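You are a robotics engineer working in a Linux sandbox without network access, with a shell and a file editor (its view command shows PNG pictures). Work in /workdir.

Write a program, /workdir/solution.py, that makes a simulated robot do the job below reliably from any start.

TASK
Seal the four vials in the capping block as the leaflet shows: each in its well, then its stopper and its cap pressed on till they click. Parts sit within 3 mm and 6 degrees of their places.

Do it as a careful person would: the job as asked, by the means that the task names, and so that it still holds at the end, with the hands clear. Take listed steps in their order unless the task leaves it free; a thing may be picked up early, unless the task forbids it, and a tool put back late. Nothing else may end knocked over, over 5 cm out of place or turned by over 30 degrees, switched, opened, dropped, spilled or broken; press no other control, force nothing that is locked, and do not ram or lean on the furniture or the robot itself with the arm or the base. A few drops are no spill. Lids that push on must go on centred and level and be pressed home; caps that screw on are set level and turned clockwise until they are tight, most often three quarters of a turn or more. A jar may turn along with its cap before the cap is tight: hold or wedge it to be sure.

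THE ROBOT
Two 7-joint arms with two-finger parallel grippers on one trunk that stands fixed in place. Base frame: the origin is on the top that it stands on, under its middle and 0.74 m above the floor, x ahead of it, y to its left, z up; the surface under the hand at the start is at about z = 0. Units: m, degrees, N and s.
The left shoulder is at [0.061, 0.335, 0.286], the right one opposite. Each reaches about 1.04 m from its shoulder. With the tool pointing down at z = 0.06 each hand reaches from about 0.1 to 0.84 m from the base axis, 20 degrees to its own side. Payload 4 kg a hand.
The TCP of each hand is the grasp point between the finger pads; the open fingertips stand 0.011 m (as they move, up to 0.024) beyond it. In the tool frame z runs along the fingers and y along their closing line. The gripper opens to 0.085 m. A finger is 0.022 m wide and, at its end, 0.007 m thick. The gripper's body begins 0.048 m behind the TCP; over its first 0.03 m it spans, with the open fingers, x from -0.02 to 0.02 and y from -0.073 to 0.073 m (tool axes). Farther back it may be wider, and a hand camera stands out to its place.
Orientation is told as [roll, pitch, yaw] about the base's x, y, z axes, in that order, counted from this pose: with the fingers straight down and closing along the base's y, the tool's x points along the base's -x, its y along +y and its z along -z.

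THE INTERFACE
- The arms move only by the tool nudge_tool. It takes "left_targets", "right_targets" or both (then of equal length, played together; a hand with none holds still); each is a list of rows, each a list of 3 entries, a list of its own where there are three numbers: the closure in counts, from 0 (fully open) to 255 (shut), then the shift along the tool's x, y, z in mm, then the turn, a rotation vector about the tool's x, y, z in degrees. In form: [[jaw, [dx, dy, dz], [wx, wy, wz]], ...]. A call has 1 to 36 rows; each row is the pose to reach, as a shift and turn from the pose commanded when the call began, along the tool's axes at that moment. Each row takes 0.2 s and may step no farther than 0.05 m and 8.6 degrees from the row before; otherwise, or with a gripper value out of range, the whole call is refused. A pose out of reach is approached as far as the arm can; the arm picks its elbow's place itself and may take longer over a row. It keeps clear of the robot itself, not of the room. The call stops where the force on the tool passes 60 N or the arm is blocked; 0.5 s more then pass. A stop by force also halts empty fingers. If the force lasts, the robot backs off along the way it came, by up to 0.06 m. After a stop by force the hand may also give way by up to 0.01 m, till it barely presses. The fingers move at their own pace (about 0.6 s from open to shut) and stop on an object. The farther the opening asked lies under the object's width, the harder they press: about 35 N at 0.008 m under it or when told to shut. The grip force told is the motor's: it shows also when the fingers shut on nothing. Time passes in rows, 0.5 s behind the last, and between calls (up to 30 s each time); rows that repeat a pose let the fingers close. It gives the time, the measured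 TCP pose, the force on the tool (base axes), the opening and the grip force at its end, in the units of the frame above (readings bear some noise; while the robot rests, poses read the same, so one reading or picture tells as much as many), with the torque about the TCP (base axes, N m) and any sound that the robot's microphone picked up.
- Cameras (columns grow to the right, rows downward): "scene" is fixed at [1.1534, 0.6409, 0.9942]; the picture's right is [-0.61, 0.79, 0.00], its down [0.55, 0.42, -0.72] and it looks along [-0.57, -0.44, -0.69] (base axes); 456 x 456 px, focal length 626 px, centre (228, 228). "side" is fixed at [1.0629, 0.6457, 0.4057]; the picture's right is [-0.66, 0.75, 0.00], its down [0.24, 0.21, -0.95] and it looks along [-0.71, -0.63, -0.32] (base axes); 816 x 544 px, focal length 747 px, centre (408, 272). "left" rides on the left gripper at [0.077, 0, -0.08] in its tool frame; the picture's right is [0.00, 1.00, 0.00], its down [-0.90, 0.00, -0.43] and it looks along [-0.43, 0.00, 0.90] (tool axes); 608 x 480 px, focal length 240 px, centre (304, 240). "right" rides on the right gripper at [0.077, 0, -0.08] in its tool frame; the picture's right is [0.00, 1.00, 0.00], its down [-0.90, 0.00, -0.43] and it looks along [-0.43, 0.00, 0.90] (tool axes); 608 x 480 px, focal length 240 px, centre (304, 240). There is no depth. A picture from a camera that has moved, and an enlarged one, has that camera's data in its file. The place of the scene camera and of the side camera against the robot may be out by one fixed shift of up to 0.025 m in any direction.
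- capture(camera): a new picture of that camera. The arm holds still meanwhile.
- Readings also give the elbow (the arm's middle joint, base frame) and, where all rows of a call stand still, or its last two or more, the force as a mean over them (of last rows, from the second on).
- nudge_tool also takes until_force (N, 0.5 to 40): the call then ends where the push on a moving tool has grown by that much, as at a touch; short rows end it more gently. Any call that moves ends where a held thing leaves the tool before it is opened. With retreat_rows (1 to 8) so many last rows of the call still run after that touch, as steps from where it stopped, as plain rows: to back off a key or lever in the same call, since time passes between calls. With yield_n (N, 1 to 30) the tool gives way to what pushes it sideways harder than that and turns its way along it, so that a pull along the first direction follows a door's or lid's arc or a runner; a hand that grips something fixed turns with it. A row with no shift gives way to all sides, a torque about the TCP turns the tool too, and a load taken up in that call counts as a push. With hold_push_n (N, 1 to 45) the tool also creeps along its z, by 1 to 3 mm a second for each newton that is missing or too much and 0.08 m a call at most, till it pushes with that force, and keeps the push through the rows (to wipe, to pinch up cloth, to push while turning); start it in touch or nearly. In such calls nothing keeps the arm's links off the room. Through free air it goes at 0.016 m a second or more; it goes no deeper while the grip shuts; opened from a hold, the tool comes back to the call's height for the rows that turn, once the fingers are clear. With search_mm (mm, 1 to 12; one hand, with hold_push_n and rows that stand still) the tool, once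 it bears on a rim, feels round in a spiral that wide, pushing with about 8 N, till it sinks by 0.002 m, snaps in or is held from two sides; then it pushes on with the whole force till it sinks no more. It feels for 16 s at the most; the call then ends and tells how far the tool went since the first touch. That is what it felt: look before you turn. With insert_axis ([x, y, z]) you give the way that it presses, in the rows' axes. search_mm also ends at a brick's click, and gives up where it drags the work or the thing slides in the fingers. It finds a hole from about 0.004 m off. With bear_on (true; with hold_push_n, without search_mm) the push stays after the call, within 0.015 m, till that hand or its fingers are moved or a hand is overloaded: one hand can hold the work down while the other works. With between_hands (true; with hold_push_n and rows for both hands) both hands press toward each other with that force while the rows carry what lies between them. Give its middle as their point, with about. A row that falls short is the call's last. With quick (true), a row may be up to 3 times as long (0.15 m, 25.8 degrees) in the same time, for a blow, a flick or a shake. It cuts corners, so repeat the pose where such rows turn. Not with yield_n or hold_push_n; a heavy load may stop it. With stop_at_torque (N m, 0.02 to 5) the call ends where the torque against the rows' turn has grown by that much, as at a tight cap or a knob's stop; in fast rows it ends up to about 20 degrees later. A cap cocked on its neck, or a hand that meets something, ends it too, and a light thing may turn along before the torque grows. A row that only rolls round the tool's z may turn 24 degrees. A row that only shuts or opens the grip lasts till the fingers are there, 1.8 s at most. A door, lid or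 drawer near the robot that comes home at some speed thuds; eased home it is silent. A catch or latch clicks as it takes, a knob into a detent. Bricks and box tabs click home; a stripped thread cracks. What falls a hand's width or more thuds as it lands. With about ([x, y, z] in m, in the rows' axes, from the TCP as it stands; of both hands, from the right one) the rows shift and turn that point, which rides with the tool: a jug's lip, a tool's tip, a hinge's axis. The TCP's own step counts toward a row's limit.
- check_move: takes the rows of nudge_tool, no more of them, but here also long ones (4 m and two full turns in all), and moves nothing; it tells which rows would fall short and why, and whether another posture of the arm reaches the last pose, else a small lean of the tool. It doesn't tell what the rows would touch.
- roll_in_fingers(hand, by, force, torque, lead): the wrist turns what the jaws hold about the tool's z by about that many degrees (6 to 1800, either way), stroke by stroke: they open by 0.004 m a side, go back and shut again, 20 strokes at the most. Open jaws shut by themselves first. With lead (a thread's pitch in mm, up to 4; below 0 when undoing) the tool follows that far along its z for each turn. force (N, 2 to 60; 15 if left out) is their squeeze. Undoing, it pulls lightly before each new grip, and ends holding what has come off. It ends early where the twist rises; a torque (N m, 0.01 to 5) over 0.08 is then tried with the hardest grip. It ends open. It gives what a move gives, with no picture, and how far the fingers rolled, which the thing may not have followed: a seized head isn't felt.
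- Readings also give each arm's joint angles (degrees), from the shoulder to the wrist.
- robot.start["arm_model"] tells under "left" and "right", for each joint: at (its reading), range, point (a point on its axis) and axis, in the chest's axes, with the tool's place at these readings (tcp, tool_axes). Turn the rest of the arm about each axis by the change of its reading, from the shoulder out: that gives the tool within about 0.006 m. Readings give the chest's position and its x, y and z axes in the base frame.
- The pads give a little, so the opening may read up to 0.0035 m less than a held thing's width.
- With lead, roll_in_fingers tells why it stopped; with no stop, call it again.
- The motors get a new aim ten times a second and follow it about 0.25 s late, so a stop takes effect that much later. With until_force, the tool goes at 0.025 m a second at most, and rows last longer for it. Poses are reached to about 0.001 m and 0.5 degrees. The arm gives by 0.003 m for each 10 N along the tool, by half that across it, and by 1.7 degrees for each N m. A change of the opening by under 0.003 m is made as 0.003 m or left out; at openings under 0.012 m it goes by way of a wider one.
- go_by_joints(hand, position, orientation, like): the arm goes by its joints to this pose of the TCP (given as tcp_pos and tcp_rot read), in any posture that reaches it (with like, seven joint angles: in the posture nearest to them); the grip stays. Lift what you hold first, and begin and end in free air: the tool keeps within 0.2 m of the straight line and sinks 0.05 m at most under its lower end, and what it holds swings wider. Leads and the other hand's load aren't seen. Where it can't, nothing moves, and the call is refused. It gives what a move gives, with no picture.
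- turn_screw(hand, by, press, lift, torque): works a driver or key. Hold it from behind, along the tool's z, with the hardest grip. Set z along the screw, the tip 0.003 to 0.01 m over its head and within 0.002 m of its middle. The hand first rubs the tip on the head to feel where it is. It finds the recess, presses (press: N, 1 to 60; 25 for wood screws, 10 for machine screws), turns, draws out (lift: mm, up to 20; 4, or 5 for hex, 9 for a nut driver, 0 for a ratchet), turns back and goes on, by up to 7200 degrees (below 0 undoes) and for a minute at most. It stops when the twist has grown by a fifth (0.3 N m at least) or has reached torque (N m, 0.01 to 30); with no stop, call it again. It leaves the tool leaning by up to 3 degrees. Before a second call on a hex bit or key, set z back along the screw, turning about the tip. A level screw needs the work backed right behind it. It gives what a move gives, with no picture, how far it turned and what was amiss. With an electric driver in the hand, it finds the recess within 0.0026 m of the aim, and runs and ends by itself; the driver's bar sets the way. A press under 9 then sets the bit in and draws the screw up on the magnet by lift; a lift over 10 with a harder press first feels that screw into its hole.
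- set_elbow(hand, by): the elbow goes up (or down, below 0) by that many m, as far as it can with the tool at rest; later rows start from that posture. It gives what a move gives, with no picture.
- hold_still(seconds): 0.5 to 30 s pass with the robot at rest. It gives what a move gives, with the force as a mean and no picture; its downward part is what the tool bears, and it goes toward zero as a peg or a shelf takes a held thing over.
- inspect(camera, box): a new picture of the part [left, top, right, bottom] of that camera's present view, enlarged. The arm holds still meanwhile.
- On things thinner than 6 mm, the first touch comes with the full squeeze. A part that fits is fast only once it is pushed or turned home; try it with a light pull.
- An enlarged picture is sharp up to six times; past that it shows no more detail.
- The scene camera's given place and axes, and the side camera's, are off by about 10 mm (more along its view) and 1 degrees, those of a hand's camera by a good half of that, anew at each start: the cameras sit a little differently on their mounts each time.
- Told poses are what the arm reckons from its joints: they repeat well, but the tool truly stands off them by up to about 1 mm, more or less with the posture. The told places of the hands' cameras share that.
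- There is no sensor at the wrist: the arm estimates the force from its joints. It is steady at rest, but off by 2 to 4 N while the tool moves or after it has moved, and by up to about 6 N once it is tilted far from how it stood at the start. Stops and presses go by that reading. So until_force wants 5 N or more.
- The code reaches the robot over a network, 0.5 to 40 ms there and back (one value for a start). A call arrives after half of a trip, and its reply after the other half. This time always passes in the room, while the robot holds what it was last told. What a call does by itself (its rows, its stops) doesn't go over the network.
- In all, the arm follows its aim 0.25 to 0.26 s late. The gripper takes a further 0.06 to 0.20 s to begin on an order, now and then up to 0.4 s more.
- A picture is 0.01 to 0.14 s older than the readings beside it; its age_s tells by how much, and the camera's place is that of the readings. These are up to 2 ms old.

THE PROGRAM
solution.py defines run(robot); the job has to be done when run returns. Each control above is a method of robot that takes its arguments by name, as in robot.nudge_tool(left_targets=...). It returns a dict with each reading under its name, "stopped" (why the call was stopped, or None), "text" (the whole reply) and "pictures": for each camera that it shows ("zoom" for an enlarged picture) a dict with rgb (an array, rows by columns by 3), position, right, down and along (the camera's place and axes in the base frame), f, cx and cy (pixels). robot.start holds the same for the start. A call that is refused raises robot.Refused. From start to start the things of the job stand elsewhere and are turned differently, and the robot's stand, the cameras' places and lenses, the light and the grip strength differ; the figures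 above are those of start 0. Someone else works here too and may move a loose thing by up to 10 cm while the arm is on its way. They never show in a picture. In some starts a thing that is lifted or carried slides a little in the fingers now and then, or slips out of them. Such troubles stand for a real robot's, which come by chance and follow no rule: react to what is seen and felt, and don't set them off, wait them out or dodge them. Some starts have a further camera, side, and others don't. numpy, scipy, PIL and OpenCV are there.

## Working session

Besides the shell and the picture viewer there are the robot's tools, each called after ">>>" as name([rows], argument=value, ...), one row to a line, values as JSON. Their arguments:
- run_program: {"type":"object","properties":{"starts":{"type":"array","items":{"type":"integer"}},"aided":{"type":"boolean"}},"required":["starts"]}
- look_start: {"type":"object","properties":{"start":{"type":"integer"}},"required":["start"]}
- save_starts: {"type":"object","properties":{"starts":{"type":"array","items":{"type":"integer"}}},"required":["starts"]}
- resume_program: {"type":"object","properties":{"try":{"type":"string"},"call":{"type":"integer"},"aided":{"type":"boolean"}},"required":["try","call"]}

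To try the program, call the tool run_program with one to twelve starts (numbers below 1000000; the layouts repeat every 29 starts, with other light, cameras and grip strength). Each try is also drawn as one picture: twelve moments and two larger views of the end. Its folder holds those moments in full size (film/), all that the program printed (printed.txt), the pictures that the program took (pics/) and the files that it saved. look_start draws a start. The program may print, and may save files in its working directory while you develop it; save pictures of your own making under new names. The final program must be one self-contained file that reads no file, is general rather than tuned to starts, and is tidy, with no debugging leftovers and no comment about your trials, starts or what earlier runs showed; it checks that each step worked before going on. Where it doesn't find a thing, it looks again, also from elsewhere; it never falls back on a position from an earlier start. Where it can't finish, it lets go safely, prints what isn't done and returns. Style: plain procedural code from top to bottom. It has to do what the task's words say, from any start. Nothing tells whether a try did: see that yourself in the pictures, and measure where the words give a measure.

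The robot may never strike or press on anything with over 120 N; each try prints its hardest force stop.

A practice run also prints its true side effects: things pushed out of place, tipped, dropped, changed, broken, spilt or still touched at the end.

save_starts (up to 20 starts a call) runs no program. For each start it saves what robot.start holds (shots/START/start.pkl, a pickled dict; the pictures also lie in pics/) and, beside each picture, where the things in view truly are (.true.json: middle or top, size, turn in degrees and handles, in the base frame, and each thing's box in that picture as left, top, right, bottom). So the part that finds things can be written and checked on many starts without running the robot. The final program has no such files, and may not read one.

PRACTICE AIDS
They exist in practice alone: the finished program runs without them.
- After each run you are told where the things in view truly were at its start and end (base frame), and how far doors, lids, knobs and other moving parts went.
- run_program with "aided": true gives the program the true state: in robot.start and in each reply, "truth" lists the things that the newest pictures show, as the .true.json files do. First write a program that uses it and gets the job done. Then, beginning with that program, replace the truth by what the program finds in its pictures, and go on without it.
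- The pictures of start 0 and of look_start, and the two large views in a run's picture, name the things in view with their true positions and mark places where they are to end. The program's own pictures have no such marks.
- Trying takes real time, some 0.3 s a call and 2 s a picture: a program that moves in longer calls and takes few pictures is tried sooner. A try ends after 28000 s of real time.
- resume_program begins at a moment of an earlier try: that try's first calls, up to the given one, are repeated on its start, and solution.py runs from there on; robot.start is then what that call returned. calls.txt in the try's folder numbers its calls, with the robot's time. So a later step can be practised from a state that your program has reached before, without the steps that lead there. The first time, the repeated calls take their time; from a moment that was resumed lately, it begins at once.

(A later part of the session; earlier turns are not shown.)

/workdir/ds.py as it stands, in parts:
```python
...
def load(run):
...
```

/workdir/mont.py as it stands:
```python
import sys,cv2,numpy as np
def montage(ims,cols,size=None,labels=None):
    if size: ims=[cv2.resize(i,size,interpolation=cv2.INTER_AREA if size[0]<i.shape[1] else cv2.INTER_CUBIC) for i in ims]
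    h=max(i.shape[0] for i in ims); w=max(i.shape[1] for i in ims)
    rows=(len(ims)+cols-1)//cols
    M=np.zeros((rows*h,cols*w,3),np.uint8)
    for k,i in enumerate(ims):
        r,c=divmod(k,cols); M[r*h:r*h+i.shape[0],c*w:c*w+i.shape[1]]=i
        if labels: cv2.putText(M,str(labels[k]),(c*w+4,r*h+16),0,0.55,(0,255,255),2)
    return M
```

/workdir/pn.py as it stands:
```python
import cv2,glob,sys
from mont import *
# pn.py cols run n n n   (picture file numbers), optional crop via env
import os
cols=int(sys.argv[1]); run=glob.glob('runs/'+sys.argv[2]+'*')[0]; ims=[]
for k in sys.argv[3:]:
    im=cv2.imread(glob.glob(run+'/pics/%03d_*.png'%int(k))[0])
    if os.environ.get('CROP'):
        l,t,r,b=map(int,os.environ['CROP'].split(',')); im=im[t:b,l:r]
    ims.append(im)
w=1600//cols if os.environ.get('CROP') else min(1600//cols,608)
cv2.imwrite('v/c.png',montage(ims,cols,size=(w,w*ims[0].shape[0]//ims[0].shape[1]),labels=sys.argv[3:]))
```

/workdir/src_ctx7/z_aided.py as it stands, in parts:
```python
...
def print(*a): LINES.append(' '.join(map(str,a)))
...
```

```bash
cd /workdir && grep -H -E "INHAND.*tilt ([2-9]|[1-9][0-9])" runs/0[2-3]*/log.txt | sed -E 's/ +/ /g; s/runs.//; s/.log.txt//' | cut -c1-120 | awk -F: '{c[$1]++; if(c[$1]<4) print}' | tail -50; grep -c INHAND runs/03[045]*/log.txt | awk -F: '{s+=$2} END{print s}'
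```

```text
034_start178: INHAND right -1.00 0.36 0.30 TRUE [-1.8 0.1 -0. ] tilt 4
034_start178: INHAND right 2.25 0.34 0.14 TRUE [0.3 0. 0.7] tilt 2
034_start178: INHAND right -0.25 0.36 0.36 TRUE [-0.1 0.6 -1.4] tilt 2
034_start186: INHAND right 0.00 0.55 0.55 TRUE [ 0.1 0.5 -1. ] tilt 4
034_start186: INHAND right -0.25 0.55 0.55 TRUE [ 0.2 0.7 -1.1] tilt 4
034_start186: INHAND right 0.25 0.68 0.68 TRUE [-0.6 -0.2 -0.4] tilt 4
034_start194: INHAND right 0.00 0.59 0.59 TRUE [0.1 0. 0. ] tilt 2
034_start194: INHAND right -1.25 0.55 0.32 TRUE [ 0.3 0.5 -1.1] tilt 5
034_start194: INHAND right -0.75 0.55 0.50 TRUE [-0.1 0.6 -1.9] tilt 5
034_start199: INHAND right -0.75 0.43 0.35 TRUE [-0.5 -0.7 -0.9] tilt 4
034_start199: INHAND right 0.00 0.34 0.34 TRUE [-1.4 -0.7 -0.5] tilt 4
034_start199: INHAND right -1.00 0.45 0.41 TRUE [-1.1 -0.1 -1. ] tilt 6
034_start202: INHAND left 19.75 0.26 0.20 TRUE [ 2.2 -0.4 1.2] tilt 5
034_start202: INHAND left -8.00 0.23 0.17 TRUE [ 2.9 -0.2 -18.4] tilt 5
034_start202: INHAND left -0.25 0.23 0.22 TRUE [ 2.3 0.3 -11.2] tilt 5
035_start205: INHAND right -1.25 0.56 0.40 TRUE [-0.3 1.4 -2. ] tilt 7
035_start205: INHAND right 0.25 0.60 0.59 TRUE [-0.3 1.1 -1.7] tilt 7
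035_start207: INHAND right -1.25 0.47 0.37 TRUE [-0.9 0.4 -1. ] tilt 6
035_start207: INHAND right -1.00 0.45 0.41 TRUE [-1. -0. -1.3] tilt 6
035_start207: INHAND right -1.00 0.49 0.46 TRUE [-0.9 -0.1 -1.5] tilt 6
035_start218: INHAND right 0.25 0.56 0.55 TRUE [0.6 0.2 0. ] tilt 2
035_start218: INHAND right -0.75 0.54 0.45 TRUE [ 0.4 -0.1 -0.7] tilt 2
035_start218: INHAND left -3.00 0.39 0.19 TRUE [-1.7 -0.9 -1.5] tilt 10
035_start223: INHAND left -3.00 0.32 0.21 TRUE [-0.1 -0.6 -1. ] tilt 4
035_start223: INHAND left 1.50 0.33 0.19 TRUE [-0.5 -0.7 -0.7] tilt 4
035_start223: INHAND left -0.25 0.37 0.36 TRUE [-0. -0. -2.6] tilt 4
035_start228: INHAND right 0.50 0.42 0.40 TRUE [-1.3 0.1 -0.1] tilt 2
035_start228: INHAND right 0.00 0.47 0.47 TRUE [-0.7 -0.4 0.1] tilt 2
035_start228: INHAND right -0.25 0.53 0.52 TRUE [ 0.3 0.8 -1. ] tilt 6
035_start236: INHAND right -0.50 0.50 0.42 TRUE [ 0.3 0.1 -1.1] tilt 4
035_start236: INHAND right 0.75 0.43 0.37 TRUE [-0.2 0.3 -0.8] tilt 4
035_start236: INHAND right 0.00 0.50 0.50 TRUE [ 0.1 0.1 -0.6] tilt 4
035_start247: INHAND right 0.50 0.55 0.51 TRUE [ 0.3 -0.1 -1. ] tilt 3
035_start247: INHAND right -0.50 0.57 0.54 TRUE [-0.2 0. -0.4] tilt 3
035_start247: INHAND right 0.00 0.56 0.56 TRUE [ 0.2 -0.2 -0.7] tilt 3
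035_start252: INHAND left -0.75 0.52 0.44 TRUE [-0.7 -1.2 -2.2] tilt 10
035_start252: INHAND left -0.75 0.54 0.52 TRUE [-0.2 -1.5 -1.4] tilt 10
035_start252: INHAND left 0.50 0.58 0.55 TRUE [ 0.2 -1.5 -1.9] tilt 10
035_start257: INHAND right -1.25 0.43 0.28 TRUE [-1. -0.8 -0.5] tilt 4
035_start257: INHAND right 0.50 0.32 0.31 TRUE [-0.6 -0.3 0.1] tilt 4
035_start257: INHAND right 0.50 0.42 0.39 TRUE [-1.3 -0.5 -0.4] tilt 4
035_start265: INHAND right 0.00 0.49 0.49 TRUE [-1.4 0.7 -0.7] tilt 4
035_start265: INHAND right -0.75 0.36 0.33 TRUE [-0.6 -0.6 -0.3] tilt 2
035_start265: INHAND right -2.00 0.30 0.27 TRUE [ 0.5 0. -0.1] tilt 6
035_start286: INHAND right -1.00 0.42 0.30 TRUE [-1.2 0.2 0.8] tilt 2
035_start286: INHAND right 7.50 0.30 0.25 TRUE [-1. -0.4 0.6] tilt 2
035_start286: INHAND right -7.50 0.35 0.23 TRUE [-1.6 -0. -7. ] tilt 2
037_start345: INHAND left -1.50 0.54 0.39 TRUE [-0.1 0.3 -2. ] tilt 5
037_start345: INHAND left 0.00 0.48 0.48 TRUE [ 0.1 0.4 -1.8] tilt 5
037_start345: INHAND left -0.25 0.62 0.60 TRUE [-0. 1.1 -1.6] tilt 5
1258
```

>>> resume_program(try="036_start345", call=116, aided=true)

```text
start 345: the program ran to its end; ended at 133 s after 1 calls; force stops 0; side effects: fv vial2 is still touched; picture: runs/039_start345/film.png
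truly, at the start (base frame, m): vial capping block middle [0.2, -0.025, 0.013], turned -90.0 degrees; large clear vial middle [0.32, 0.163, 0.044], turned -138.0 degrees; small amber vial middle [0.198, 0.243, 0.035], turned -164.0 degrees; small amber vial middle [0.14, 0.17, 0.035], turned 141.0 degrees; large clear vial middle [0.347, 0.283, 0.044], turned -65.0 degrees; orange vial stopper middle [0.105, 0.076, 0.006], turned -84.0 degrees; blue vial cap middle [0.336, -0.131, 0.007], turned -40.0 degrees; black vial stopper middle [0.273, 0.311, 0.006], turned 120.0 degrees; red vial cap middle [0.384, 0.012, 0.007], turned 37.0 degrees; black vial stopper middle [0.126, -0.18, 0.006], turned -68.0 degrees; red vial cap middle [0.054, -0.091, 0.007], turned 159.0 degrees; orange vial stopper middle [0.31, -0.039, 0.006], turned 145.0 degrees; blue vial cap middle [0.288, 0.035, 0.007], turned -155.0 degrees; vial sealing leaflet middle [0.536, -0.052, 0.133], turned -92.0 degrees; cracked brown pump rotor middle [0.37, 0.415, 0.018], turned -90.0 degrees
truly, at the end (base frame, m): vial capping block middle [0.2, -0.025, 0.013], turned -90.0 degrees; large clear vial middle [0.2, 0.077, 0.05], turned -130.0 degrees; small amber vial middle [0.198, 0.243, 0.035], turned -164.0 degrees; small amber vial middle [0.216, -0.063, 0.164], turned 118.0 degrees; large clear vial middle [0.347, 0.283, 0.044], turned -65.0 degrees; orange vial stopper middle [0.105, 0.076, 0.006], turned -84.0 degrees; blue vial cap middle [0.336, -0.131, 0.007], turned -40.0 degrees; black vial stopper middle [0.273, 0.311, 0.006], turned 120.0 degrees; red vial cap middle [0.384, 0.012, 0.007], turned 37.0 degrees; black vial stopper middle [0.126, -0.18, 0.006], turned -68.0 degrees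; red vial cap middle [0.054, -0.091, 0.007], turned 159.0 degrees; orange vial stopper middle [0.31, -0.039, 0.006], turned 145.0 degrees; blue vial cap middle [0.288, 0.035, 0.007], turned -155.0 degrees; vial sealing leaflet middle [0.536, -0.052, 0.133], turned -92.0 degrees; syrup pump leaflet middle [0.549, 0.595, 0.133], turned -90.0 degrees; brass pump nut middle [0.37, 0.635, 0.007], turned 180.0 degrees
{'right_tcp_pos': [0.2192, -0.0641, 0.1817], 'right_tcp_rot': [-0.1, 0.0, -15.1], 'right_grip_width': 0.0418, 'right_contact_force': [0.6, -1.3, -2.0], 'time_s': 133.0}
{'name': 'vial capping block', 'centre': [0.2, -0.025, 0.013], 'size': [0.28, 0.076, 0.026], 'yaw': -90.0, 'tilt': 0, 'foot_top_z': [0.0, 0.026]}
{'name': 'small amber vial', 'centre': [0.198, 0.243, 0.035], 'size': [0.042, 0.042, 0.07], 'yaw': -164.0, 'tilt': 0, 'foot_top_z': [0.0, 0.07]}
{'name': 'small amber vial', 'centre': [0.216, -0.063, 0.164], 'size': [0.042, 0.042, 0.07], 'yaw': 118.0, 'tilt': 1, 'foot_top_z': [0.128, 0.199]}
```

>>> resume_program(try="036_start345", call=112, aided=true)

```text
start 345: the program ran to its end; ended at 128 s after 1 calls; force stops 0; side effects: fv vial2 is still touched; picture: runs/040_start345/film.png
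truly, at the start (base frame, m): vial capping block middle [0.2, -0.025, 0.013], turned -90.0 degrees; large clear vial middle [0.32, 0.163, 0.044], turned -138.0 degrees; small amber vial middle [0.198, 0.243, 0.035], turned -164.0 degrees; small amber vial middle [0.14, 0.17, 0.035], turned 141.0 degrees; large clear vial middle [0.347, 0.283, 0.044], turned -65.0 degrees; orange vial stopper middle [0.105, 0.076, 0.006], turned -84.0 degrees; blue vial cap middle [0.336, -0.131, 0.007], turned -40.0 degrees; black vial stopper middle [0.273, 0.311, 0.006], turned 120.0 degrees; red vial cap middle [0.384, 0.012, 0.007], turned 37.0 degrees; black vial stopper middle [0.126, -0.18, 0.006], turned -68.0 degrees; red vial cap middle [0.054, -0.091, 0.007], turned 159.0 degrees; orange vial stopper middle [0.31, -0.039, 0.006], turned 145.0 degrees; blue vial cap middle [0.288, 0.035, 0.007], turned -155.0 degrees; vial sealing leaflet middle [0.536, -0.052, 0.133], turned -92.0 degrees; cracked brown pump rotor middle [0.37, 0.415, 0.018], turned -90.0 degrees
truly, at the end (base frame, m): vial capping block middle [0.2, -0.025, 0.013], turned -90.0 degrees; large clear vial middle [0.2, 0.077, 0.05], turned -130.0 degrees; small amber vial middle [0.198, 0.243, 0.035], turned -164.0 degrees; small amber vial middle [0.14, 0.17, 0.035], turned 141.0 degrees; large clear vial middle [0.347, 0.283, 0.044], turned -65.0 degrees; orange vial stopper middle [0.105, 0.076, 0.006], turned -84.0 degrees; blue vial cap middle [0.336, -0.131, 0.007], turned -40.0 degrees; black vial stopper middle [0.273, 0.311, 0.006], turned 120.0 degrees; red vial cap middle [0.384, 0.012, 0.007], turned 37.0 degrees; black vial stopper middle [0.126, -0.18, 0.006], turned -68.0 degrees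; red vial cap middle [0.054, -0.091, 0.007], turned 159.0 degrees; orange vial stopper middle [0.31, -0.039, 0.006], turned 145.0 degrees; blue vial cap middle [0.288, 0.035, 0.007], turned -155.0 degrees; white pump rotor middle [0.2, 0.43, 0.018], turned -90.0 degrees; cracked brown pump rotor middle [0.37, 0.415, 0.018], turned -90.0 degrees; white pump rotor middle [0.37, 0.505, 0.018], turned -90.0 degrees
{'right_tcp_pos': [0.1404, 0.1698, 0.0522], 'right_tcp_rot': [0.0, 0.0, 7.7], 'right_grip_width': 0.0418, 'right_contact_force': [0.4, -1.4, 0.3], 'time_s': 128.3}
{'name': 'vial capping block', 'centre': [0.2, -0.025, 0.013], 'size': [0.28, 0.076, 0.026], 'yaw': -90.0, 'tilt': 0, 'foot_top_z': [0.0, 0.026]}
{'name': 'small amber vial', 'centre': [0.198, 0.243, 0.035], 'size': [0.042, 0.042, 0.07], 'yaw': -164.0, 'tilt': 0, 'foot_top_z': [0.0, 0.07]}
{'name': 'small amber vial', 'centre': [0.14, 0.17, 0.035], 'size': [0.042, 0.042, 0.07], 'yaw': 141.0, 'tilt': 0, 'foot_top_z': [0.0, 0.07]}
```

```bash
cd /workdir && python3 - <<'E'
import glob,re,numpy as np
# vial in-hand true offsets and all stopper/cap offsets where a slide happened
for run in sorted(glob.glob('runs/0[123]*')):
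    try: L=open(run+'/log.txt').read().split('\n')
    except: continue
    plan='';prev=None
    for l in L:
        s=l.strip()
        if s.startswith('PLAN'): plan=' '.join(s.split()[1:3]); prev=None
        m=re.match(r'INHAND (\w+) (\S+) (\S+) (\S+) TRUE \[(.*)\] tilt (\d+)',s)
        if m:
            v=np.array(m[5].split(),float); t=int(m[6]); sl=float(m[2])
            if prev is not None and (np.abs(v-prev[0]).max()>2.2 or abs(t-prev[1])>2) and np.abs(v).max()<40: print(run[5:],plan,prev,'->',v,t,'sensed',sl,m[3],m[4])
            prev=(v,t)
E
```

```text
Traceback (most recent call last):
  File "<stdin>", line 12, in <module>
ValueError: could not convert string to float: '[0.214'
```

```bash
cd /workdir && cat > p30.py <<'E'
import glob,re,numpy as np,sys
for run in sorted(r for a in sys.argv[1:] for r in glob.glob('runs/'+a+'*')):
    try: L=open(run+'/log.txt').read().split('\n')
    except: continue
    plan='';prev=None;shot=''
    for l in L:
        s=l.strip()
        if s.startswith('shot'): shot=s.split()[1]
        if s.startswith('PLAN'): plan=' '.join(s.split()[1:3]); prev=None
        m=re.match(r'INHAND (\w+) (-?[\d.]+) (\S+) (\S+) TRUE \[(.*)\] tilt (\d+)',s)
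        if m:
            v=np.array(m[5].split(),float); t=int(m[6]); sl=float(m[2])
            if prev is not None and (np.abs(v-prev[0]).max()>2.2 or abs(t-prev[1])>2 or abs(sl)>2.5) and np.abs(v).max()<40: print(run[5:],'s'+shot,plan,prev[0],prev[1],'->',v,t,'sensed',sl,m[3],m[4])
            prev=(v,t)
E
python3 p30.py 01 02 03 | sed -E 's/ +/ /g' | tail -70
```

```text
027_start46 s66 clear vial [-0.2 -0.3 -0.1] 0 -> [15.6 -0.5 6.9] 103 sensed -8.5 0.26 0.11
027_start46 s67 clear vial [15.6 -0.5 6.9] 103 -> [15. -0.2 6.5] 112 sensed -5.0 0.31 0.27
027_start58 s38 clear vial [-0.8 0.5 -0. ] 0 -> [-0.4 0.7 23.2] 1 sensed -2.0 0.31 0.22
027_start58 s40 clear vial [-0.4 1.5 23.8] 0 -> [ 0.9 0.6 24.2] 4 sensed 2.25 0.31 0.29
027_start58 s41 clear vial [ 0.9 0.6 24.2] 4 -> [-0.1 1.3 23.1] 0 sensed 0.25 0.29 0.29
027_start58 s57 clear vial [-0.9 -1.1 -0.2] 0 -> [-2.1 -0.7 3.1] 2 sensed 0.75 0.41 0.35
028_start15 s85 red cap [-0.3 -0.3 0.1] 0 -> [-0.7 0.2 -4. ] 4 sensed -4.75 0.51 0.12
028_start46 s87 blue cap [0.2 0.1 0.6] 1 -> [-0.6 0.5 -0.3] 17 sensed 4.75 0.29 0.11
028_start58 s27 amber vial [-0.8 0.7 0. ] 0 -> [-0.6 0.6 2.8] 0 sensed 2.75 0.50 0.32
028_start58 s28 amber vial [-0.6 0.6 2.8] 0 -> [-1.2 0. -0.4] 0 sensed -0.25 0.51 0.51
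028_start58 s36 clear vial [-0.3 0.8 -0.1] 0 -> [0.4 0.3 4.2] 1 sensed 5.75 0.49 0.27
028_start58 s37 clear vial [0.4 0.3 4.2] 1 -> [ 0.3 0.4 -0.9] 1 sensed 0.25 0.45 0.43
029_start66 s97 blue cap [-0.6 -0.1 0.1] 0 -> [-0.4 -0.1 -3.2] 1 sensed -3.25 0.52 0.06
029_start66 s98 blue cap [-0.4 -0.1 -3.2] 1 -> [-0. 0.1 0.9] 1 sensed 0.5 0.51 0.48
029_start86 s51 clear vial [ 0.2 -0.1 -0.2] 0 -> [-3.2 -0. 6.1] 0 sensed 2.75 0.49 0.41
029_start86 s72 orange stopper [-0.6 -0.2 0.1] 0 -> [-0.9 -0.1 2.8] 1 sensed 1.5 0.58 0.39
029_start86 s89 red cap [-0.5 -0. 0.1] 0 -> [-0.2 0.4 -2.2] 1 sensed -2.5 0.50 0.16
030_start100 s28 amber vial [ 0.9 0.1 -1. ] 0 -> [ 0.1 -0. 1.6] 0 sensed 2.75 0.58 0.18
030_start100 s29 amber vial [ 0.1 -0. 1.6] 0 -> [ 0.3 -0.5 -1.1] 0 sensed -0.25 0.58 0.58
030_start111 s28 clear vial [ 0.2 0.2 -0. ] 0 -> [-0.6 0.5 5.5] 2 sensed 5.0 0.40 0.21
030_start111 s29 clear vial [-0.6 0.5 5.5] 2 -> [-0.4 0.6 0.2] 1 sensed -0.75 0.48 0.39
030_start83 s29 orange stopper [-1.4 -0.2 0.9] 1 -> [-1.3 -0. 0.7] 1 sensed -7.25 0.33 0.27
030_start83 s30 orange stopper [-1.3 -0. 0.7] 1 -> [-1.2 0.2 8.5] 1 sensed 8.0 0.37 0.23
030_start97 s82 blue cap [-0.4 0.6 0.1] 0 -> [-0.8 0.4 2.5] 0 sensed 2.0 0.42 0.23
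030_start98 s33 amber vial [0.8 0.3 0.5] 0 -> [1.4 0.1 5.6] 3 sensed 7.0 0.51 0.29
030_start98 s75 red cap [ 0.3 0.2 -0. ] 0 -> [ 0.3 0. -3.1] 0 sensed -2.25 0.63 0.22
034_start153 s29 clear vial [-0.5 -0. 0.2] 0 -> [-0.5 0.5 -2.4] 0 sensed -1.75 0.50 0.34
034_start160 s59 orange stopper [ 0.4 0.2 -0.2] 1 -> [ 0.2 0.1 -0.8] 1 sensed 8.75 0.46 0.44
034_start165 s30 orange stopper [-0.4 0.4 -0.2] 2 -> [-0.6 0.4 -2.7] 2 sensed 0.25 0.41 0.40
034_start170 s35 orange stopper [-1. -0.3 -0.6] 5 -> [-1.6 -0.4 -0.9] 5 sensed -7.0 0.33 0.26
034_start170 s36 orange stopper [-1.6 -0.4 -0.9] 5 -> [-1.5 -0.7 6.2] 5 sensed 7.5 0.35 0.18
034_start170 s45 black stopper [-0.7 -0.6 0.5] 1 -> [0. 0.3 3.6] 1 sensed 4.25 0.43 0.15
034_start170 s46 black stopper [0. 0.3 3.6] 1 -> [-0.1 0.3 -1.1] 1 sensed 0.25 0.54 0.49
034_start170 s50 clear vial [-0.2 -0.1 0. ] 0 -> [1.4 0. 4.8] 2 sensed 6.5 0.39 0.16
034_start170 s51 clear vial [1.4 0. 4.8] 2 -> [ 1.4 -0.5 -1.9] 2 sensed 0.0 0.35 0.35
034_start173 s28 clear vial [ 0.5 0.1 -0. ] 0 -> [2.6 0. 6.7] 1 sensed 12.0 0.38 0.18
034_start173 s29 clear vial [2.6 0. 6.7] 1 -> [ 2.3 0.8 -5.4] 1 sensed 0.25 0.42 0.42
034_start173 s77 red cap [-0.7 0.4 0.1] 0 -> [-1.1 0.1 -2.6] 2 sensed -2.75 0.52 0.16
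034_start173 s78 red cap [-1.1 0.1 -2.6] 2 -> [-1.1 -0.1 0.2] 2 sensed -0.5 0.56 0.52
034_start194 s29 orange stopper [-1.7 -0.3 0.8] 0 -> [-1.1 0.1 0.1] 0 sensed 3.75 0.30 0.14
034_start194 s30 orange stopper [-1.1 0.1 0.1] 0 -> [-2. -0.1 -3. ] 0 sensed -1.25 0.35 0.29
034_start194 s44 clear vial [-0.6 0.6 -0. ] 0 -> [-0.7 0.1 4.9] 1 sensed 5.0 0.47 0.23
034_start194 s45 clear vial [-0.7 0.1 4.9] 1 -> [-0.4 -0.6 -0.8] 1 sensed 0.25 0.45 0.43
034_start194 s54 clear vial [-0.4 0.1 -0. ] 0 -> [-1.3 0. 2.8] 0 sensed 1.0 0.53 0.32
034_start194 s63 orange stopper [0.1 0. 0. ] 2 -> [ 0.3 0.5 -1.1] 5 sensed -1.25 0.55 0.32
034_start202 s23 clear vial [-0.7 0.1 0.4] 0 -> [ 2.2 -0.4 1.2] 5 sensed 19.75 0.26 0.20
034_start202 s24 clear vial [ 2.2 -0.4 1.2] 5 -> [ 2.9 -0.2 -18.4] 5 sensed -8.0 0.23 0.17
034_start202 s25 clear vial [ 2.9 -0.2 -18.4] 5 -> [ 2.3 0.3 -11.2] 5 sensed -0.25 0.23 0.22
034_start202 s68 black stopper [ 0.1 -0.1 -1. ] 4 -> [-0.3 -0.3 -0.8] 4 sensed 8.75 0.48 0.38
034_start202 s69 black stopper [-0.3 -0.3 -0.8] 4 -> [-0.1 -0.8 -9. ] 4 sensed -8.25 0.53 0.49
035_start207 s104 red cap [ 0.9 -0.3 -0.4] 0 -> [ 0.7 -0.2 0.2] 4 sensed -2.0 0.39 0.29
035_start207 s115 red cap [ 0. 0.4 -0.2] 0 -> [ 0. -0.4 -2.9] 2 sensed -3.5 0.40 0.16
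035_start218 s30 clear vial [-0.2 0.3 -0.1] 0 -> [-1.4 -0.1 5.1] 0 sensed 3.5 0.47 0.28
035_start218 s61 black stopper [-0.9 -0.4 -1.2] 10 -> [-0.8 -0.7 -1.3] 10 sensed 5.25 0.45 0.38
035_start236 s101 blue cap [ 0.6 0.3 -0.3] 0 -> [-1. 0.5 -2.4] 0 sensed -3.5 0.28 0.12
035_start257 s66 black stopper [-0.5 -0.1 -0.9] 1 -> [ 0.5 -0.5 2.4] 1 sensed 3.5 0.61 0.13
035_start257 s67 black stopper [ 0.5 -0.5 2.4] 1 -> [ 0.3 0.4 -1.4] 1 sensed 0.25 0.49 0.47
035_start265 s166 orange stopper [-0.6 -0.6 -0.3] 2 -> [ 1. -0.5 3.7] 1 sensed 5.75 0.47 0.13
035_start265 s180 red cap [ 1.3 -0.1 -0.9] 1 -> [ 0.5 0. -0.1] 6 sensed -2.0 0.30 0.27
035_start286 s35 orange stopper [-1.2 0.2 0.8] 2 -> [-1. -0.4 0.6] 2 sensed 7.5 0.30 0.25
035_start286 s36 orange stopper [-1. -0.4 0.6] 2 -> [-1.6 -0. -7. ] 2 sensed -7.5 0.35 0.23
035_start286 s37 orange stopper [-1.6 -0. -7. ] 2 -> [-1.5 -0.6 0.9] 2 sensed 0.25 0.36 0.36
```

>>> resume_program(try="036_start345", call=124, aided=true)

```text
start 345: the program ran to its end; ended at 140 s after 1 calls; force stops 0; side effects: fv vial2 is still touched; picture: runs/041_start345/film.png
truly, at the start (base frame, m): vial capping block middle [0.2, -0.025, 0.013], turned -90.0 degrees; large clear vial middle [0.32, 0.163, 0.044], turned -138.0 degrees; small amber vial middle [0.198, 0.243, 0.035], turned -164.0 degrees; small amber vial middle [0.14, 0.17, 0.035], turned 141.0 degrees; large clear vial middle [0.347, 0.283, 0.044], turned -65.0 degrees; orange vial stopper middle [0.105, 0.076, 0.006], turned -84.0 degrees; blue vial cap middle [0.336, -0.131, 0.007], turned -40.0 degrees; black vial stopper middle [0.273, 0.311, 0.006], turned 120.0 degrees; red vial cap middle [0.384, 0.012, 0.007], turned 37.0 degrees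; black vial stopper middle [0.126, -0.18, 0.006], turned -68.0 degrees; red vial cap middle [0.054, -0.091, 0.007], turned 159.0 degrees; orange vial stopper middle [0.31, -0.039, 0.006], turned 145.0 degrees; blue vial cap middle [0.288, 0.035, 0.007], turned -155.0 degrees; vial sealing leaflet middle [0.536, -0.052, 0.133], turned -92.0 degrees; cracked brown pump rotor middle [0.37, 0.415, 0.018], turned -90.0 degrees
truly, at the end (base frame, m): vial capping block middle [0.2, -0.025, 0.013], turned -90.0 degrees; large clear vial middle [0.2, 0.077, 0.05], turned -130.0 degrees; small amber vial middle [0.198, 0.243, 0.035], turned -164.0 degrees; small amber vial middle [0.216, -0.063, 0.163], turned 118.0 degrees; large clear vial middle [0.347, 0.283, 0.044], turned -65.0 degrees; orange vial stopper middle [0.105, 0.076, 0.006], turned -84.0 degrees; blue vial cap middle [0.336, -0.131, 0.007], turned -40.0 degrees; black vial stopper middle [0.273, 0.311, 0.006], turned 120.0 degrees; red vial cap middle [0.384, 0.012, 0.007], turned 37.0 degrees; black vial stopper middle [0.126, -0.18, 0.006], turned -68.0 degrees; red vial cap middle [0.054, -0.091, 0.007], turned 159.0 degrees; orange vial stopper middle [0.31, -0.039, 0.006], turned 145.0 degrees; blue vial cap middle [0.288, 0.035, 0.007], turned -155.0 degrees; vial sealing leaflet middle [0.536, -0.052, 0.133], turned -92.0 degrees; syrup pump leaflet middle [0.549, 0.595, 0.133], turned -90.0 degrees; brass pump nut middle [0.37, 0.635, 0.007], turned 180.0 degrees
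{'right_tcp_pos': [0.2194, -0.0638, 0.1808], 'right_tcp_rot': [-0.1, 0.1, -15.0], 'right_grip_width': 0.0418, 'right_contact_force': [-0.1, -0.9, -1.6], 'time_s': 140.0}
{'name': 'vial capping block', 'centre': [0.2, -0.025, 0.013], 'size': [0.28, 0.076, 0.026], 'yaw': -90.0, 'tilt': 0, 'foot_top_z': [0.0, 0.026]}
{'name': 'small amber vial', 'centre': [0.198, 0.243, 0.035], 'size': [0.042, 0.042, 0.07], 'yaw': -164.0, 'tilt': 0, 'foot_top_z': [0.0, 0.07]}
{'name': 'small amber vial', 'centre': [0.216, -0.063, 0.163], 'size': [0.042, 0.042, 0.07], 'yaw': 118.0, 'tilt': 1, 'foot_top_z': [0.127, 0.198]}
```

>>> resume_program(try="036_start345", call=128, aided=true)

```text
start 345: the program ran to its end; ended at 144 s after 1 calls; force stops 0; side effects: fv vial2 is still touched; picture: runs/042_start345/film.png
truly, at the start (base frame, m): vial capping block middle [0.2, -0.025, 0.013], turned -90.0 degrees; large clear vial middle [0.32, 0.163, 0.044], turned -138.0 degrees; small amber vial middle [0.198, 0.243, 0.035], turned -164.0 degrees; small amber vial middle [0.14, 0.17, 0.035], turned 141.0 degrees; large clear vial middle [0.347, 0.283, 0.044], turned -65.0 degrees; orange vial stopper middle [0.105, 0.076, 0.006], turned -84.0 degrees; blue vial cap middle [0.336, -0.131, 0.007], turned -40.0 degrees; black vial stopper middle [0.273, 0.311, 0.006], turned 120.0 degrees; red vial cap middle [0.384, 0.012, 0.007], turned 37.0 degrees; black vial stopper middle [0.126, -0.18, 0.006], turned -68.0 degrees; red vial cap middle [0.054, -0.091, 0.007], turned 159.0 degrees; orange vial stopper middle [0.31, -0.039, 0.006], turned 145.0 degrees; blue vial cap middle [0.288, 0.035, 0.007], turned -155.0 degrees; vial sealing leaflet middle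 [0.536, -0.052, 0.133], turned -92.0 degrees; cracked brown pump rotor middle [0.37, 0.415, 0.018], turned -90.0 degrees
truly, at the end (base frame, m): vial capping block middle [0.2, -0.025, 0.013], turned -90.0 degrees; large clear vial middle [0.2, 0.077, 0.05], turned -130.0 degrees; small amber vial middle [0.198, 0.243, 0.035], turned -164.0 degrees; small amber vial middle [0.198, -0.058, 0.059], turned 118.0 degrees; large clear vial middle [0.347, 0.283, 0.044], turned -65.0 degrees; orange vial stopper middle [0.105, 0.076, 0.006], turned -84.0 degrees; blue vial cap middle [0.336, -0.131, 0.007], turned -40.0 degrees; black vial stopper middle [0.273, 0.311, 0.006], turned 120.0 degrees; red vial cap middle [0.384, 0.012, 0.007], turned 37.0 degrees; black vial stopper middle [0.126, -0.18, 0.006], turned -68.0 degrees; red vial cap middle [0.054, -0.091, 0.007], turned 159.0 degrees; orange vial stopper middle [0.31, -0.039, 0.006], turned 145.0 degrees; blue vial cap middle [0.288, 0.035, 0.007], turned -155.0 degrees; vial sealing leaflet middle [0.536, -0.052, 0.133], turned -92.0 degrees; syrup pump leaflet middle [0.549, 0.595, 0.133], turned -90.0 degrees; brass pump nut middle [0.37, 0.635, 0.007], turned 180.0 degrees
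{'right_tcp_pos': [0.2008, -0.0591, 0.0767], 'right_tcp_rot': [0.2, -0.2, -15.1], 'right_grip_width': 0.0418, 'right_contact_force': [1.0, -2.5, -0.9], 'time_s': 144.3}
{'name': 'vial capping block', 'centre': [0.2, -0.025, 0.013], 'size': [0.28, 0.076, 0.026], 'yaw': -90.0, 'tilt': 0, 'foot_top_z': [0.0, 0.026]}
{'name': 'small amber vial', 'centre': [0.198, 0.243, 0.035], 'size': [0.042, 0.042, 0.07], 'yaw': -164.0, 'tilt': 0, 'foot_top_z': [0.0, 0.07]}
{'name': 'small amber vial', 'centre': [0.198, -0.058, 0.059], 'size': [0.042, 0.042, 0.07], 'yaw': 118.0, 'tilt': 1, 'foot_top_z': [0.023, 0.094]}
```

```bash
cd /workdir && CROP=224,205,384,365 python3 pn.py 5 036_start345 132 136 141 145 150 162 166 171 179 188
```

```text
(no output)
```

View /workdir/v/c.png

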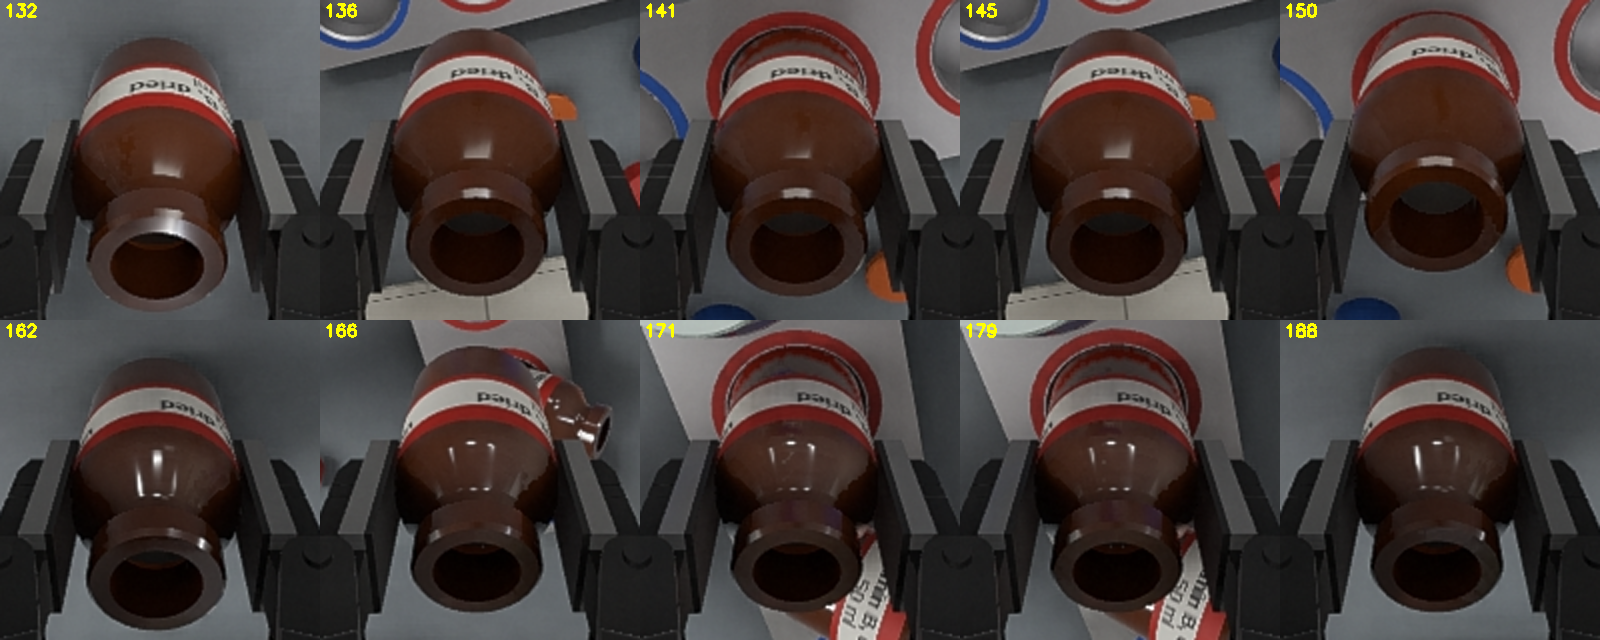

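```bash
cd /workdir && cat > pc.py <<'E'
import cv2,glob,sys,json,numpy as np
from mont import *
# pc.py run x y z first last : crops around a point
run=glob.glob('runs/'+sys.argv[1]+'*')[0]; P=np.array(sys.argv[2:5],float); a,b=map(int,sys.argv[5:7]); ims=[];lab=[]
for f in sorted(glob.glob(run+'/pics/*.json'),key=lambda f:int(f.split('/')[-1].split('_')[0])):
    n=int(f.split('/')[-1].split('_')[0])
    if not a<=n<=b: continue
    d=json.load(open(f)); v=P-d['position']; z=v@d['along']
    if z<0.02: continue
    u=304+240*(v@d['right'])/z; w=240+240*(v@d['down'])/z
    if abs(u-304)<290 and 10<w<240+240*(0.17+0.55*abs(u-304)/304):
        im=cv2.imread(f[:-4]+'png'); r=int(240*0.05/z)+1
        im=cv2.copyMakeBorder(im,200,200,200,200,0)[int(w)+200-r:int(w)+200+r,int(u)+200-r:int(u)+200+r]
        ims.append(cv2.resize(im,(160,160),interpolation=cv2.INTER_CUBIC)); lab.append(str(n))
print(len(ims))
cv2.imwrite('v/c.png',montage(ims[:40],10,size=(160,160),labels=lab[:40]))
E
python3 pc.py 036_start345 0.148 -0.060 0.008 340 2000; grep -n "def seat_of" -A12 src/b_plan.py; grep -n "def load_at" -A8 src/b_plan.py;  grep -n "def hidden" -A16 src/b_plan.py
```

```text
50
359:def seat_of(kind):
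360-    """The height of a part's foot in its place, and of the rim that it has to enter."""
361-    part = PARTS[kind]
362-    if part['role'] == 'vial':
363-        return WELL_FLOOR, BLOCK_TOP
364-    mouth = MOUTH_Z[part['ring']]
365-    return (mouth - 0.007, mouth) if part['role'] == 'stopper' else (mouth - 0.006, mouth + 0.004)
366-
367-
368-def open_for(kind, margin):
369-    return 2 * (PARTS[kind]['radius'] + margin)
370-
371-
302:def load_at(kind, foot, up, place, axes):
303-    """A part with its foot and its axis in the room, as the load of a tool that has closed on it."""
304-    return dict(kind=kind, foot=(foot - place) @ axes * [1, 0, 1], up=up @ axes, span=open_for(kind, 0))
305-
306-
307-def pose_with(point, offset, yaw, tilt):
308-    """The pose that brings a point given in the tool's frame to a point in the room."""
309-    angles = np.stack(np.broadcast_arrays(0.0, 0.0, 0.0, yaw, tilt), -1)
310-    angles[..., :3] = point - axes_of(angles) @ offset
180:def hidden(eyes, points, margin=0.0, skip=None, balls=()):
181-    """Whether a known thing or one of the balls hides points, or what lies within a margin of them, from eyes."""
182-    share = np.linspace(0.02, 0.8, 24)
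183-    sight = points[..., None, :] + share[:, None] * (eyes - points)[..., None, :]
184-    gaps = [gap_to_mast(sight), gap_to_block(sight), *(gap_to_post(sight, *p) for p in posts(skip)),
185-            *(np.linalg.norm(sight - ball[:3], axis=-1) - ball[3] for ball in balls)]
186-    return (np.minimum.reduce(gaps) < margin * (1 - share)).any(-1)
187-
188-
189:def hidden_from(poses, point):
190-    """Whether the camera of a hand in these poses has no free sight of a part's top at a point."""
191-    return hidden(poses[..., :3] + axes_of(poses) @ CAMERA_PLACE, point, 0.003, point[:2])
192-
193-
194-def outside_work_area(points):
195-    """How far points lie outside the outline of everything that belongs to the job."""
196-    edges = state['area']
197-    return (points[..., :2] @ edges[:, :2].T + edges[:, 2]).max(-1)
198-
199-
200-def survey_poses(hand, poses, opening, skip=None, load=None, idle=None):
201-    """For each pose: spare joint range, room to the robot, room to things, reach into unknown ground."""
202-    joints = posture(hand, poses)[0]
203-    spare = np.minimum(joints - JOINT_LOW, JOINT_HIGH - joints).min(-1)
204-    balls = np.concatenate([hand_balls(opening), load_balls(load)])
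205-    points, radii = poses[:, None, :3] + np.einsum('nij,kj->nki', axes_of(poses), balls[:, :3]), balls[:, 3]
```

View /workdir/v/c.png

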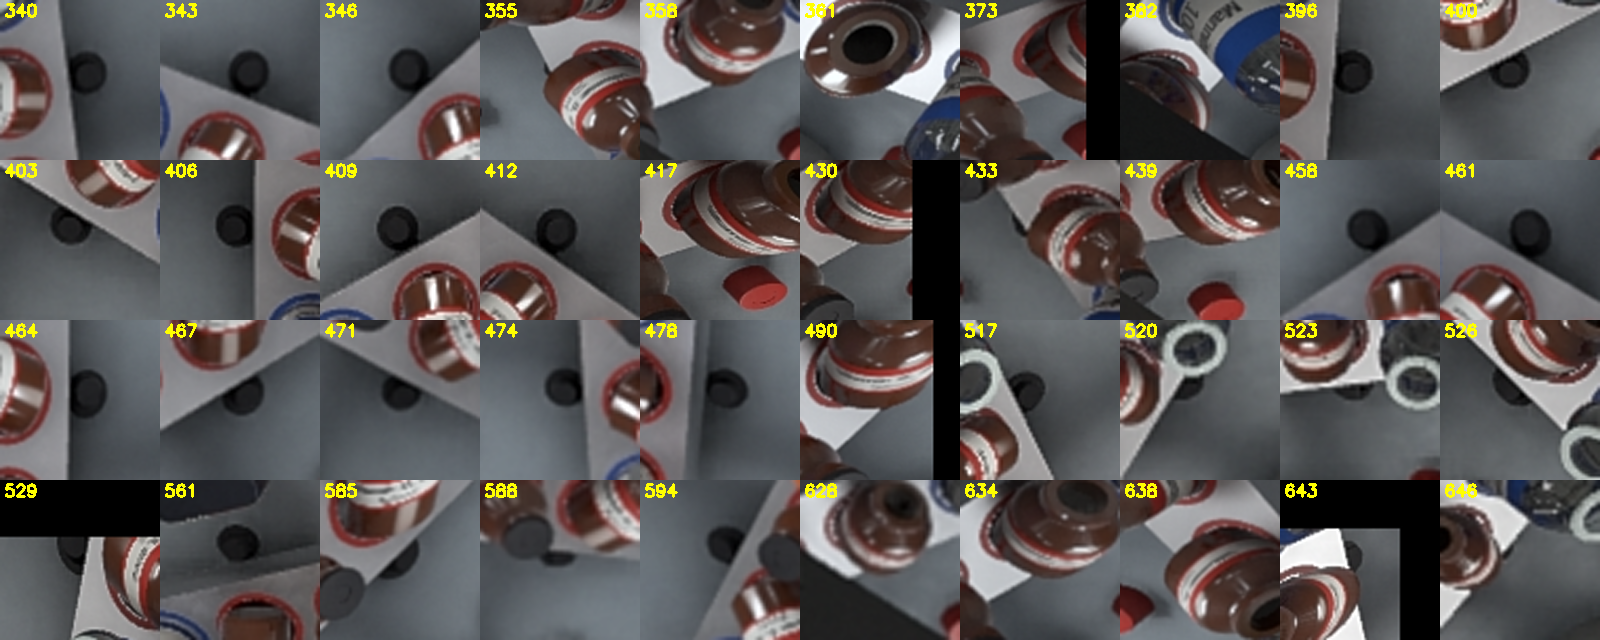

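```bash
cd /workdir && cat ds.py; cat p24.py | head -40; grep -l -E "examined black" runs/*/log.txt; cat src/z_drill.py
```

```text
import pickle,glob,json,numpy as np,cv2
from dev import loadpic,proj
from mont import montage
from lay import NAME
RUNS=['015_start26','016_start1','016_start2','016_start20','016_start28']
def load(run):
    R=pickle.load(open('runs/%s/rec.pkl'%run,'rb'))
    fs=[f[:-4] for f in sorted(glob.glob('runs/%s/pics/*.png'%run),key=lambda f:int(f.split('/')[-1].split('_')[0])) if not f.split('/')[-1].startswith('000') and 'scene' not in f]
    assert len(fs)==len(R),(len(fs),len(R))
    for r,f in zip(R,fs):
        r['pic']=loadpic(f); r['file']=f
        assert np.abs(r['pic']['position']-r['pos']).max()<1e-3
    return R
from pv import *
from multiprocessing import Pool
exec(open('src/e_job.py').read())
def one(run):
    try: R=load(run)
    except Exception as e: return []
    L=open('runs/%s/log.txt'%run).read().split('\n')
    first=next((i for i,l in enumerate(L) if 'MOUNT' in l),len(L)); last=max(i for i in range(first) if 'STOCK' in L[i])
    n=min(sum('shot' in l for l in L[:last]),len(R)-1)
    V=[view_of(r['hand'],r) for r in R[:n]]
    T={}
    for r in R[:n]:
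        for t in r['truth'] or []:
            if t['name'] in NAME: T[NAME[t['name']],tuple(np.round(t['centre'][:2],2))]=np.array(t['centre'][:2])
    if not T: return []
    state['mount']={h:np.zeros(7) for h in HANDS}
    S=[s for v in V for s in spot(v,LOOKS)]; calibrate(HANDS,S,(0.035,0.015,0.008))
    if n>12: S=[s for v in V for s in spot(v,LOOKS)]; calibrate(HANDS,S,(0.025,0.012,0.008))
    state.update(parts=[],ground=[np.zeros(2)],block=None,block_found=False,done=[0]*4,load=dict.fromkeys(HANDS))
    ok=take_stock(S,V); out=[]
    if not ok: out.append((run,'MISSING',missing_kinds()))
    G=gather(S,0.008)
    for (k,_),a in T.items():
        P=np.r_[a,PARTS[k]['height']]
        ch=sum(bool(in_sight(v,P)) and np.hypot(*(v['place'][:2]-a))<0.45 and not hidden(v['place'],P,skip=a) for v in V)
        c=max([len(g['seen']) for g in G if g['kind']==k and np.hypot(*(g['at']-a))<0.015],default=0)
        if c<0.62*ch or c<3: out.append((run,'weak',k,a.round(2),c,ch))
    for g in G:
        if g['kind'] in PARTS and len(g['seen'])>1 and convincing(g,V) and not any(k==g['kind'] and np.hypot(*(a-g['at']))<0.015 for (k,_),a in T.items()):
            out.append((run,'FALSE',g['kind'],g['at'].round(2),len(g['seen']),vacant(g['at'])))
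    return out
if __name__=='__main__':
    for x in Pool(2).map(one,[r[5:] for a in sys.argv[1:] for r in sorted(glob.glob('runs/'+a+'*'))]):
        for o in x: print(*o)
runs/027_start46/log.txt
runs/027_start58/log.txt
runs/031_start109/log.txt
runs/031_start61/log.txt
runs/031_start88/log.txt
runs/032_start109/log.txt
runs/032_start61/log.txt
runs/034_start178/log.txt
runs/035_start265/log.txt


# practice drill: lay parts over on purpose before their turn, then let the program cope
MOST=[90]; FAKE=[False]; _mh=middle_height; _tum=tumbles; _plans=plans; DRILL={}
def tumbles(fallen,target):
    global middle_height
    if FAKE[0]: middle_height=lambda k,l: _mh(k,l)+(0.012 if l>170 else 0)
    try: return _tum(fallen,target)
    finally: middle_height=_mh
def seal_vials(robot):
    survey(robot)
    todo=[['amber vial','clear vial'],['orange stopper','black stopper'],['blue cap','red cap']]
    k=int(state['block'][1]*1000)%2; todo=[t[(k+i)%2] for i,t in enumerate(todo)]
    for _ in range(40):
        if min(state['done']) == len(ROLES):
            return
        fallen = [part for part in state['parts'] if lean_of(part) > 10]
        kind=todo[min(state['done'])]
        if kind and not fallen:
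            todo[min(state['done'])]=None
            part=max((p for p in state['parts'] if p['kind']==kind),key=lambda p:gap_to_block(np.r_[p['at'],0])-0.02*cost_in_its_turn(p,p['at']))
            try:
                part['up']=-UP; FAKE[0]='vial' in kind; MOST[0]=112 if 'stopper' in kind else 90
                stand_up(robot,part); FAKE[0]=False; MOST[0]=90
                part=state['parts'][-1]
                for _ in range(2):
                    if 'cap' in kind and abs(part['up'][2])<0.5: stand_up(robot,part); part=state['parts'][-1]
                print('drill',kind,part['up'].round(1))
            except Stuck as e: print('drill',e); part['up']=UP
            FAKE[0]=False; MOST[0]=90
        elif fallen:
            stand_up(robot, fallen[0])
        elif not any(perform(robot, plan) for plan in plans()):
            raise Stuck('no way to bring a %s to its well' % ROLES[min(state['done'])])
```

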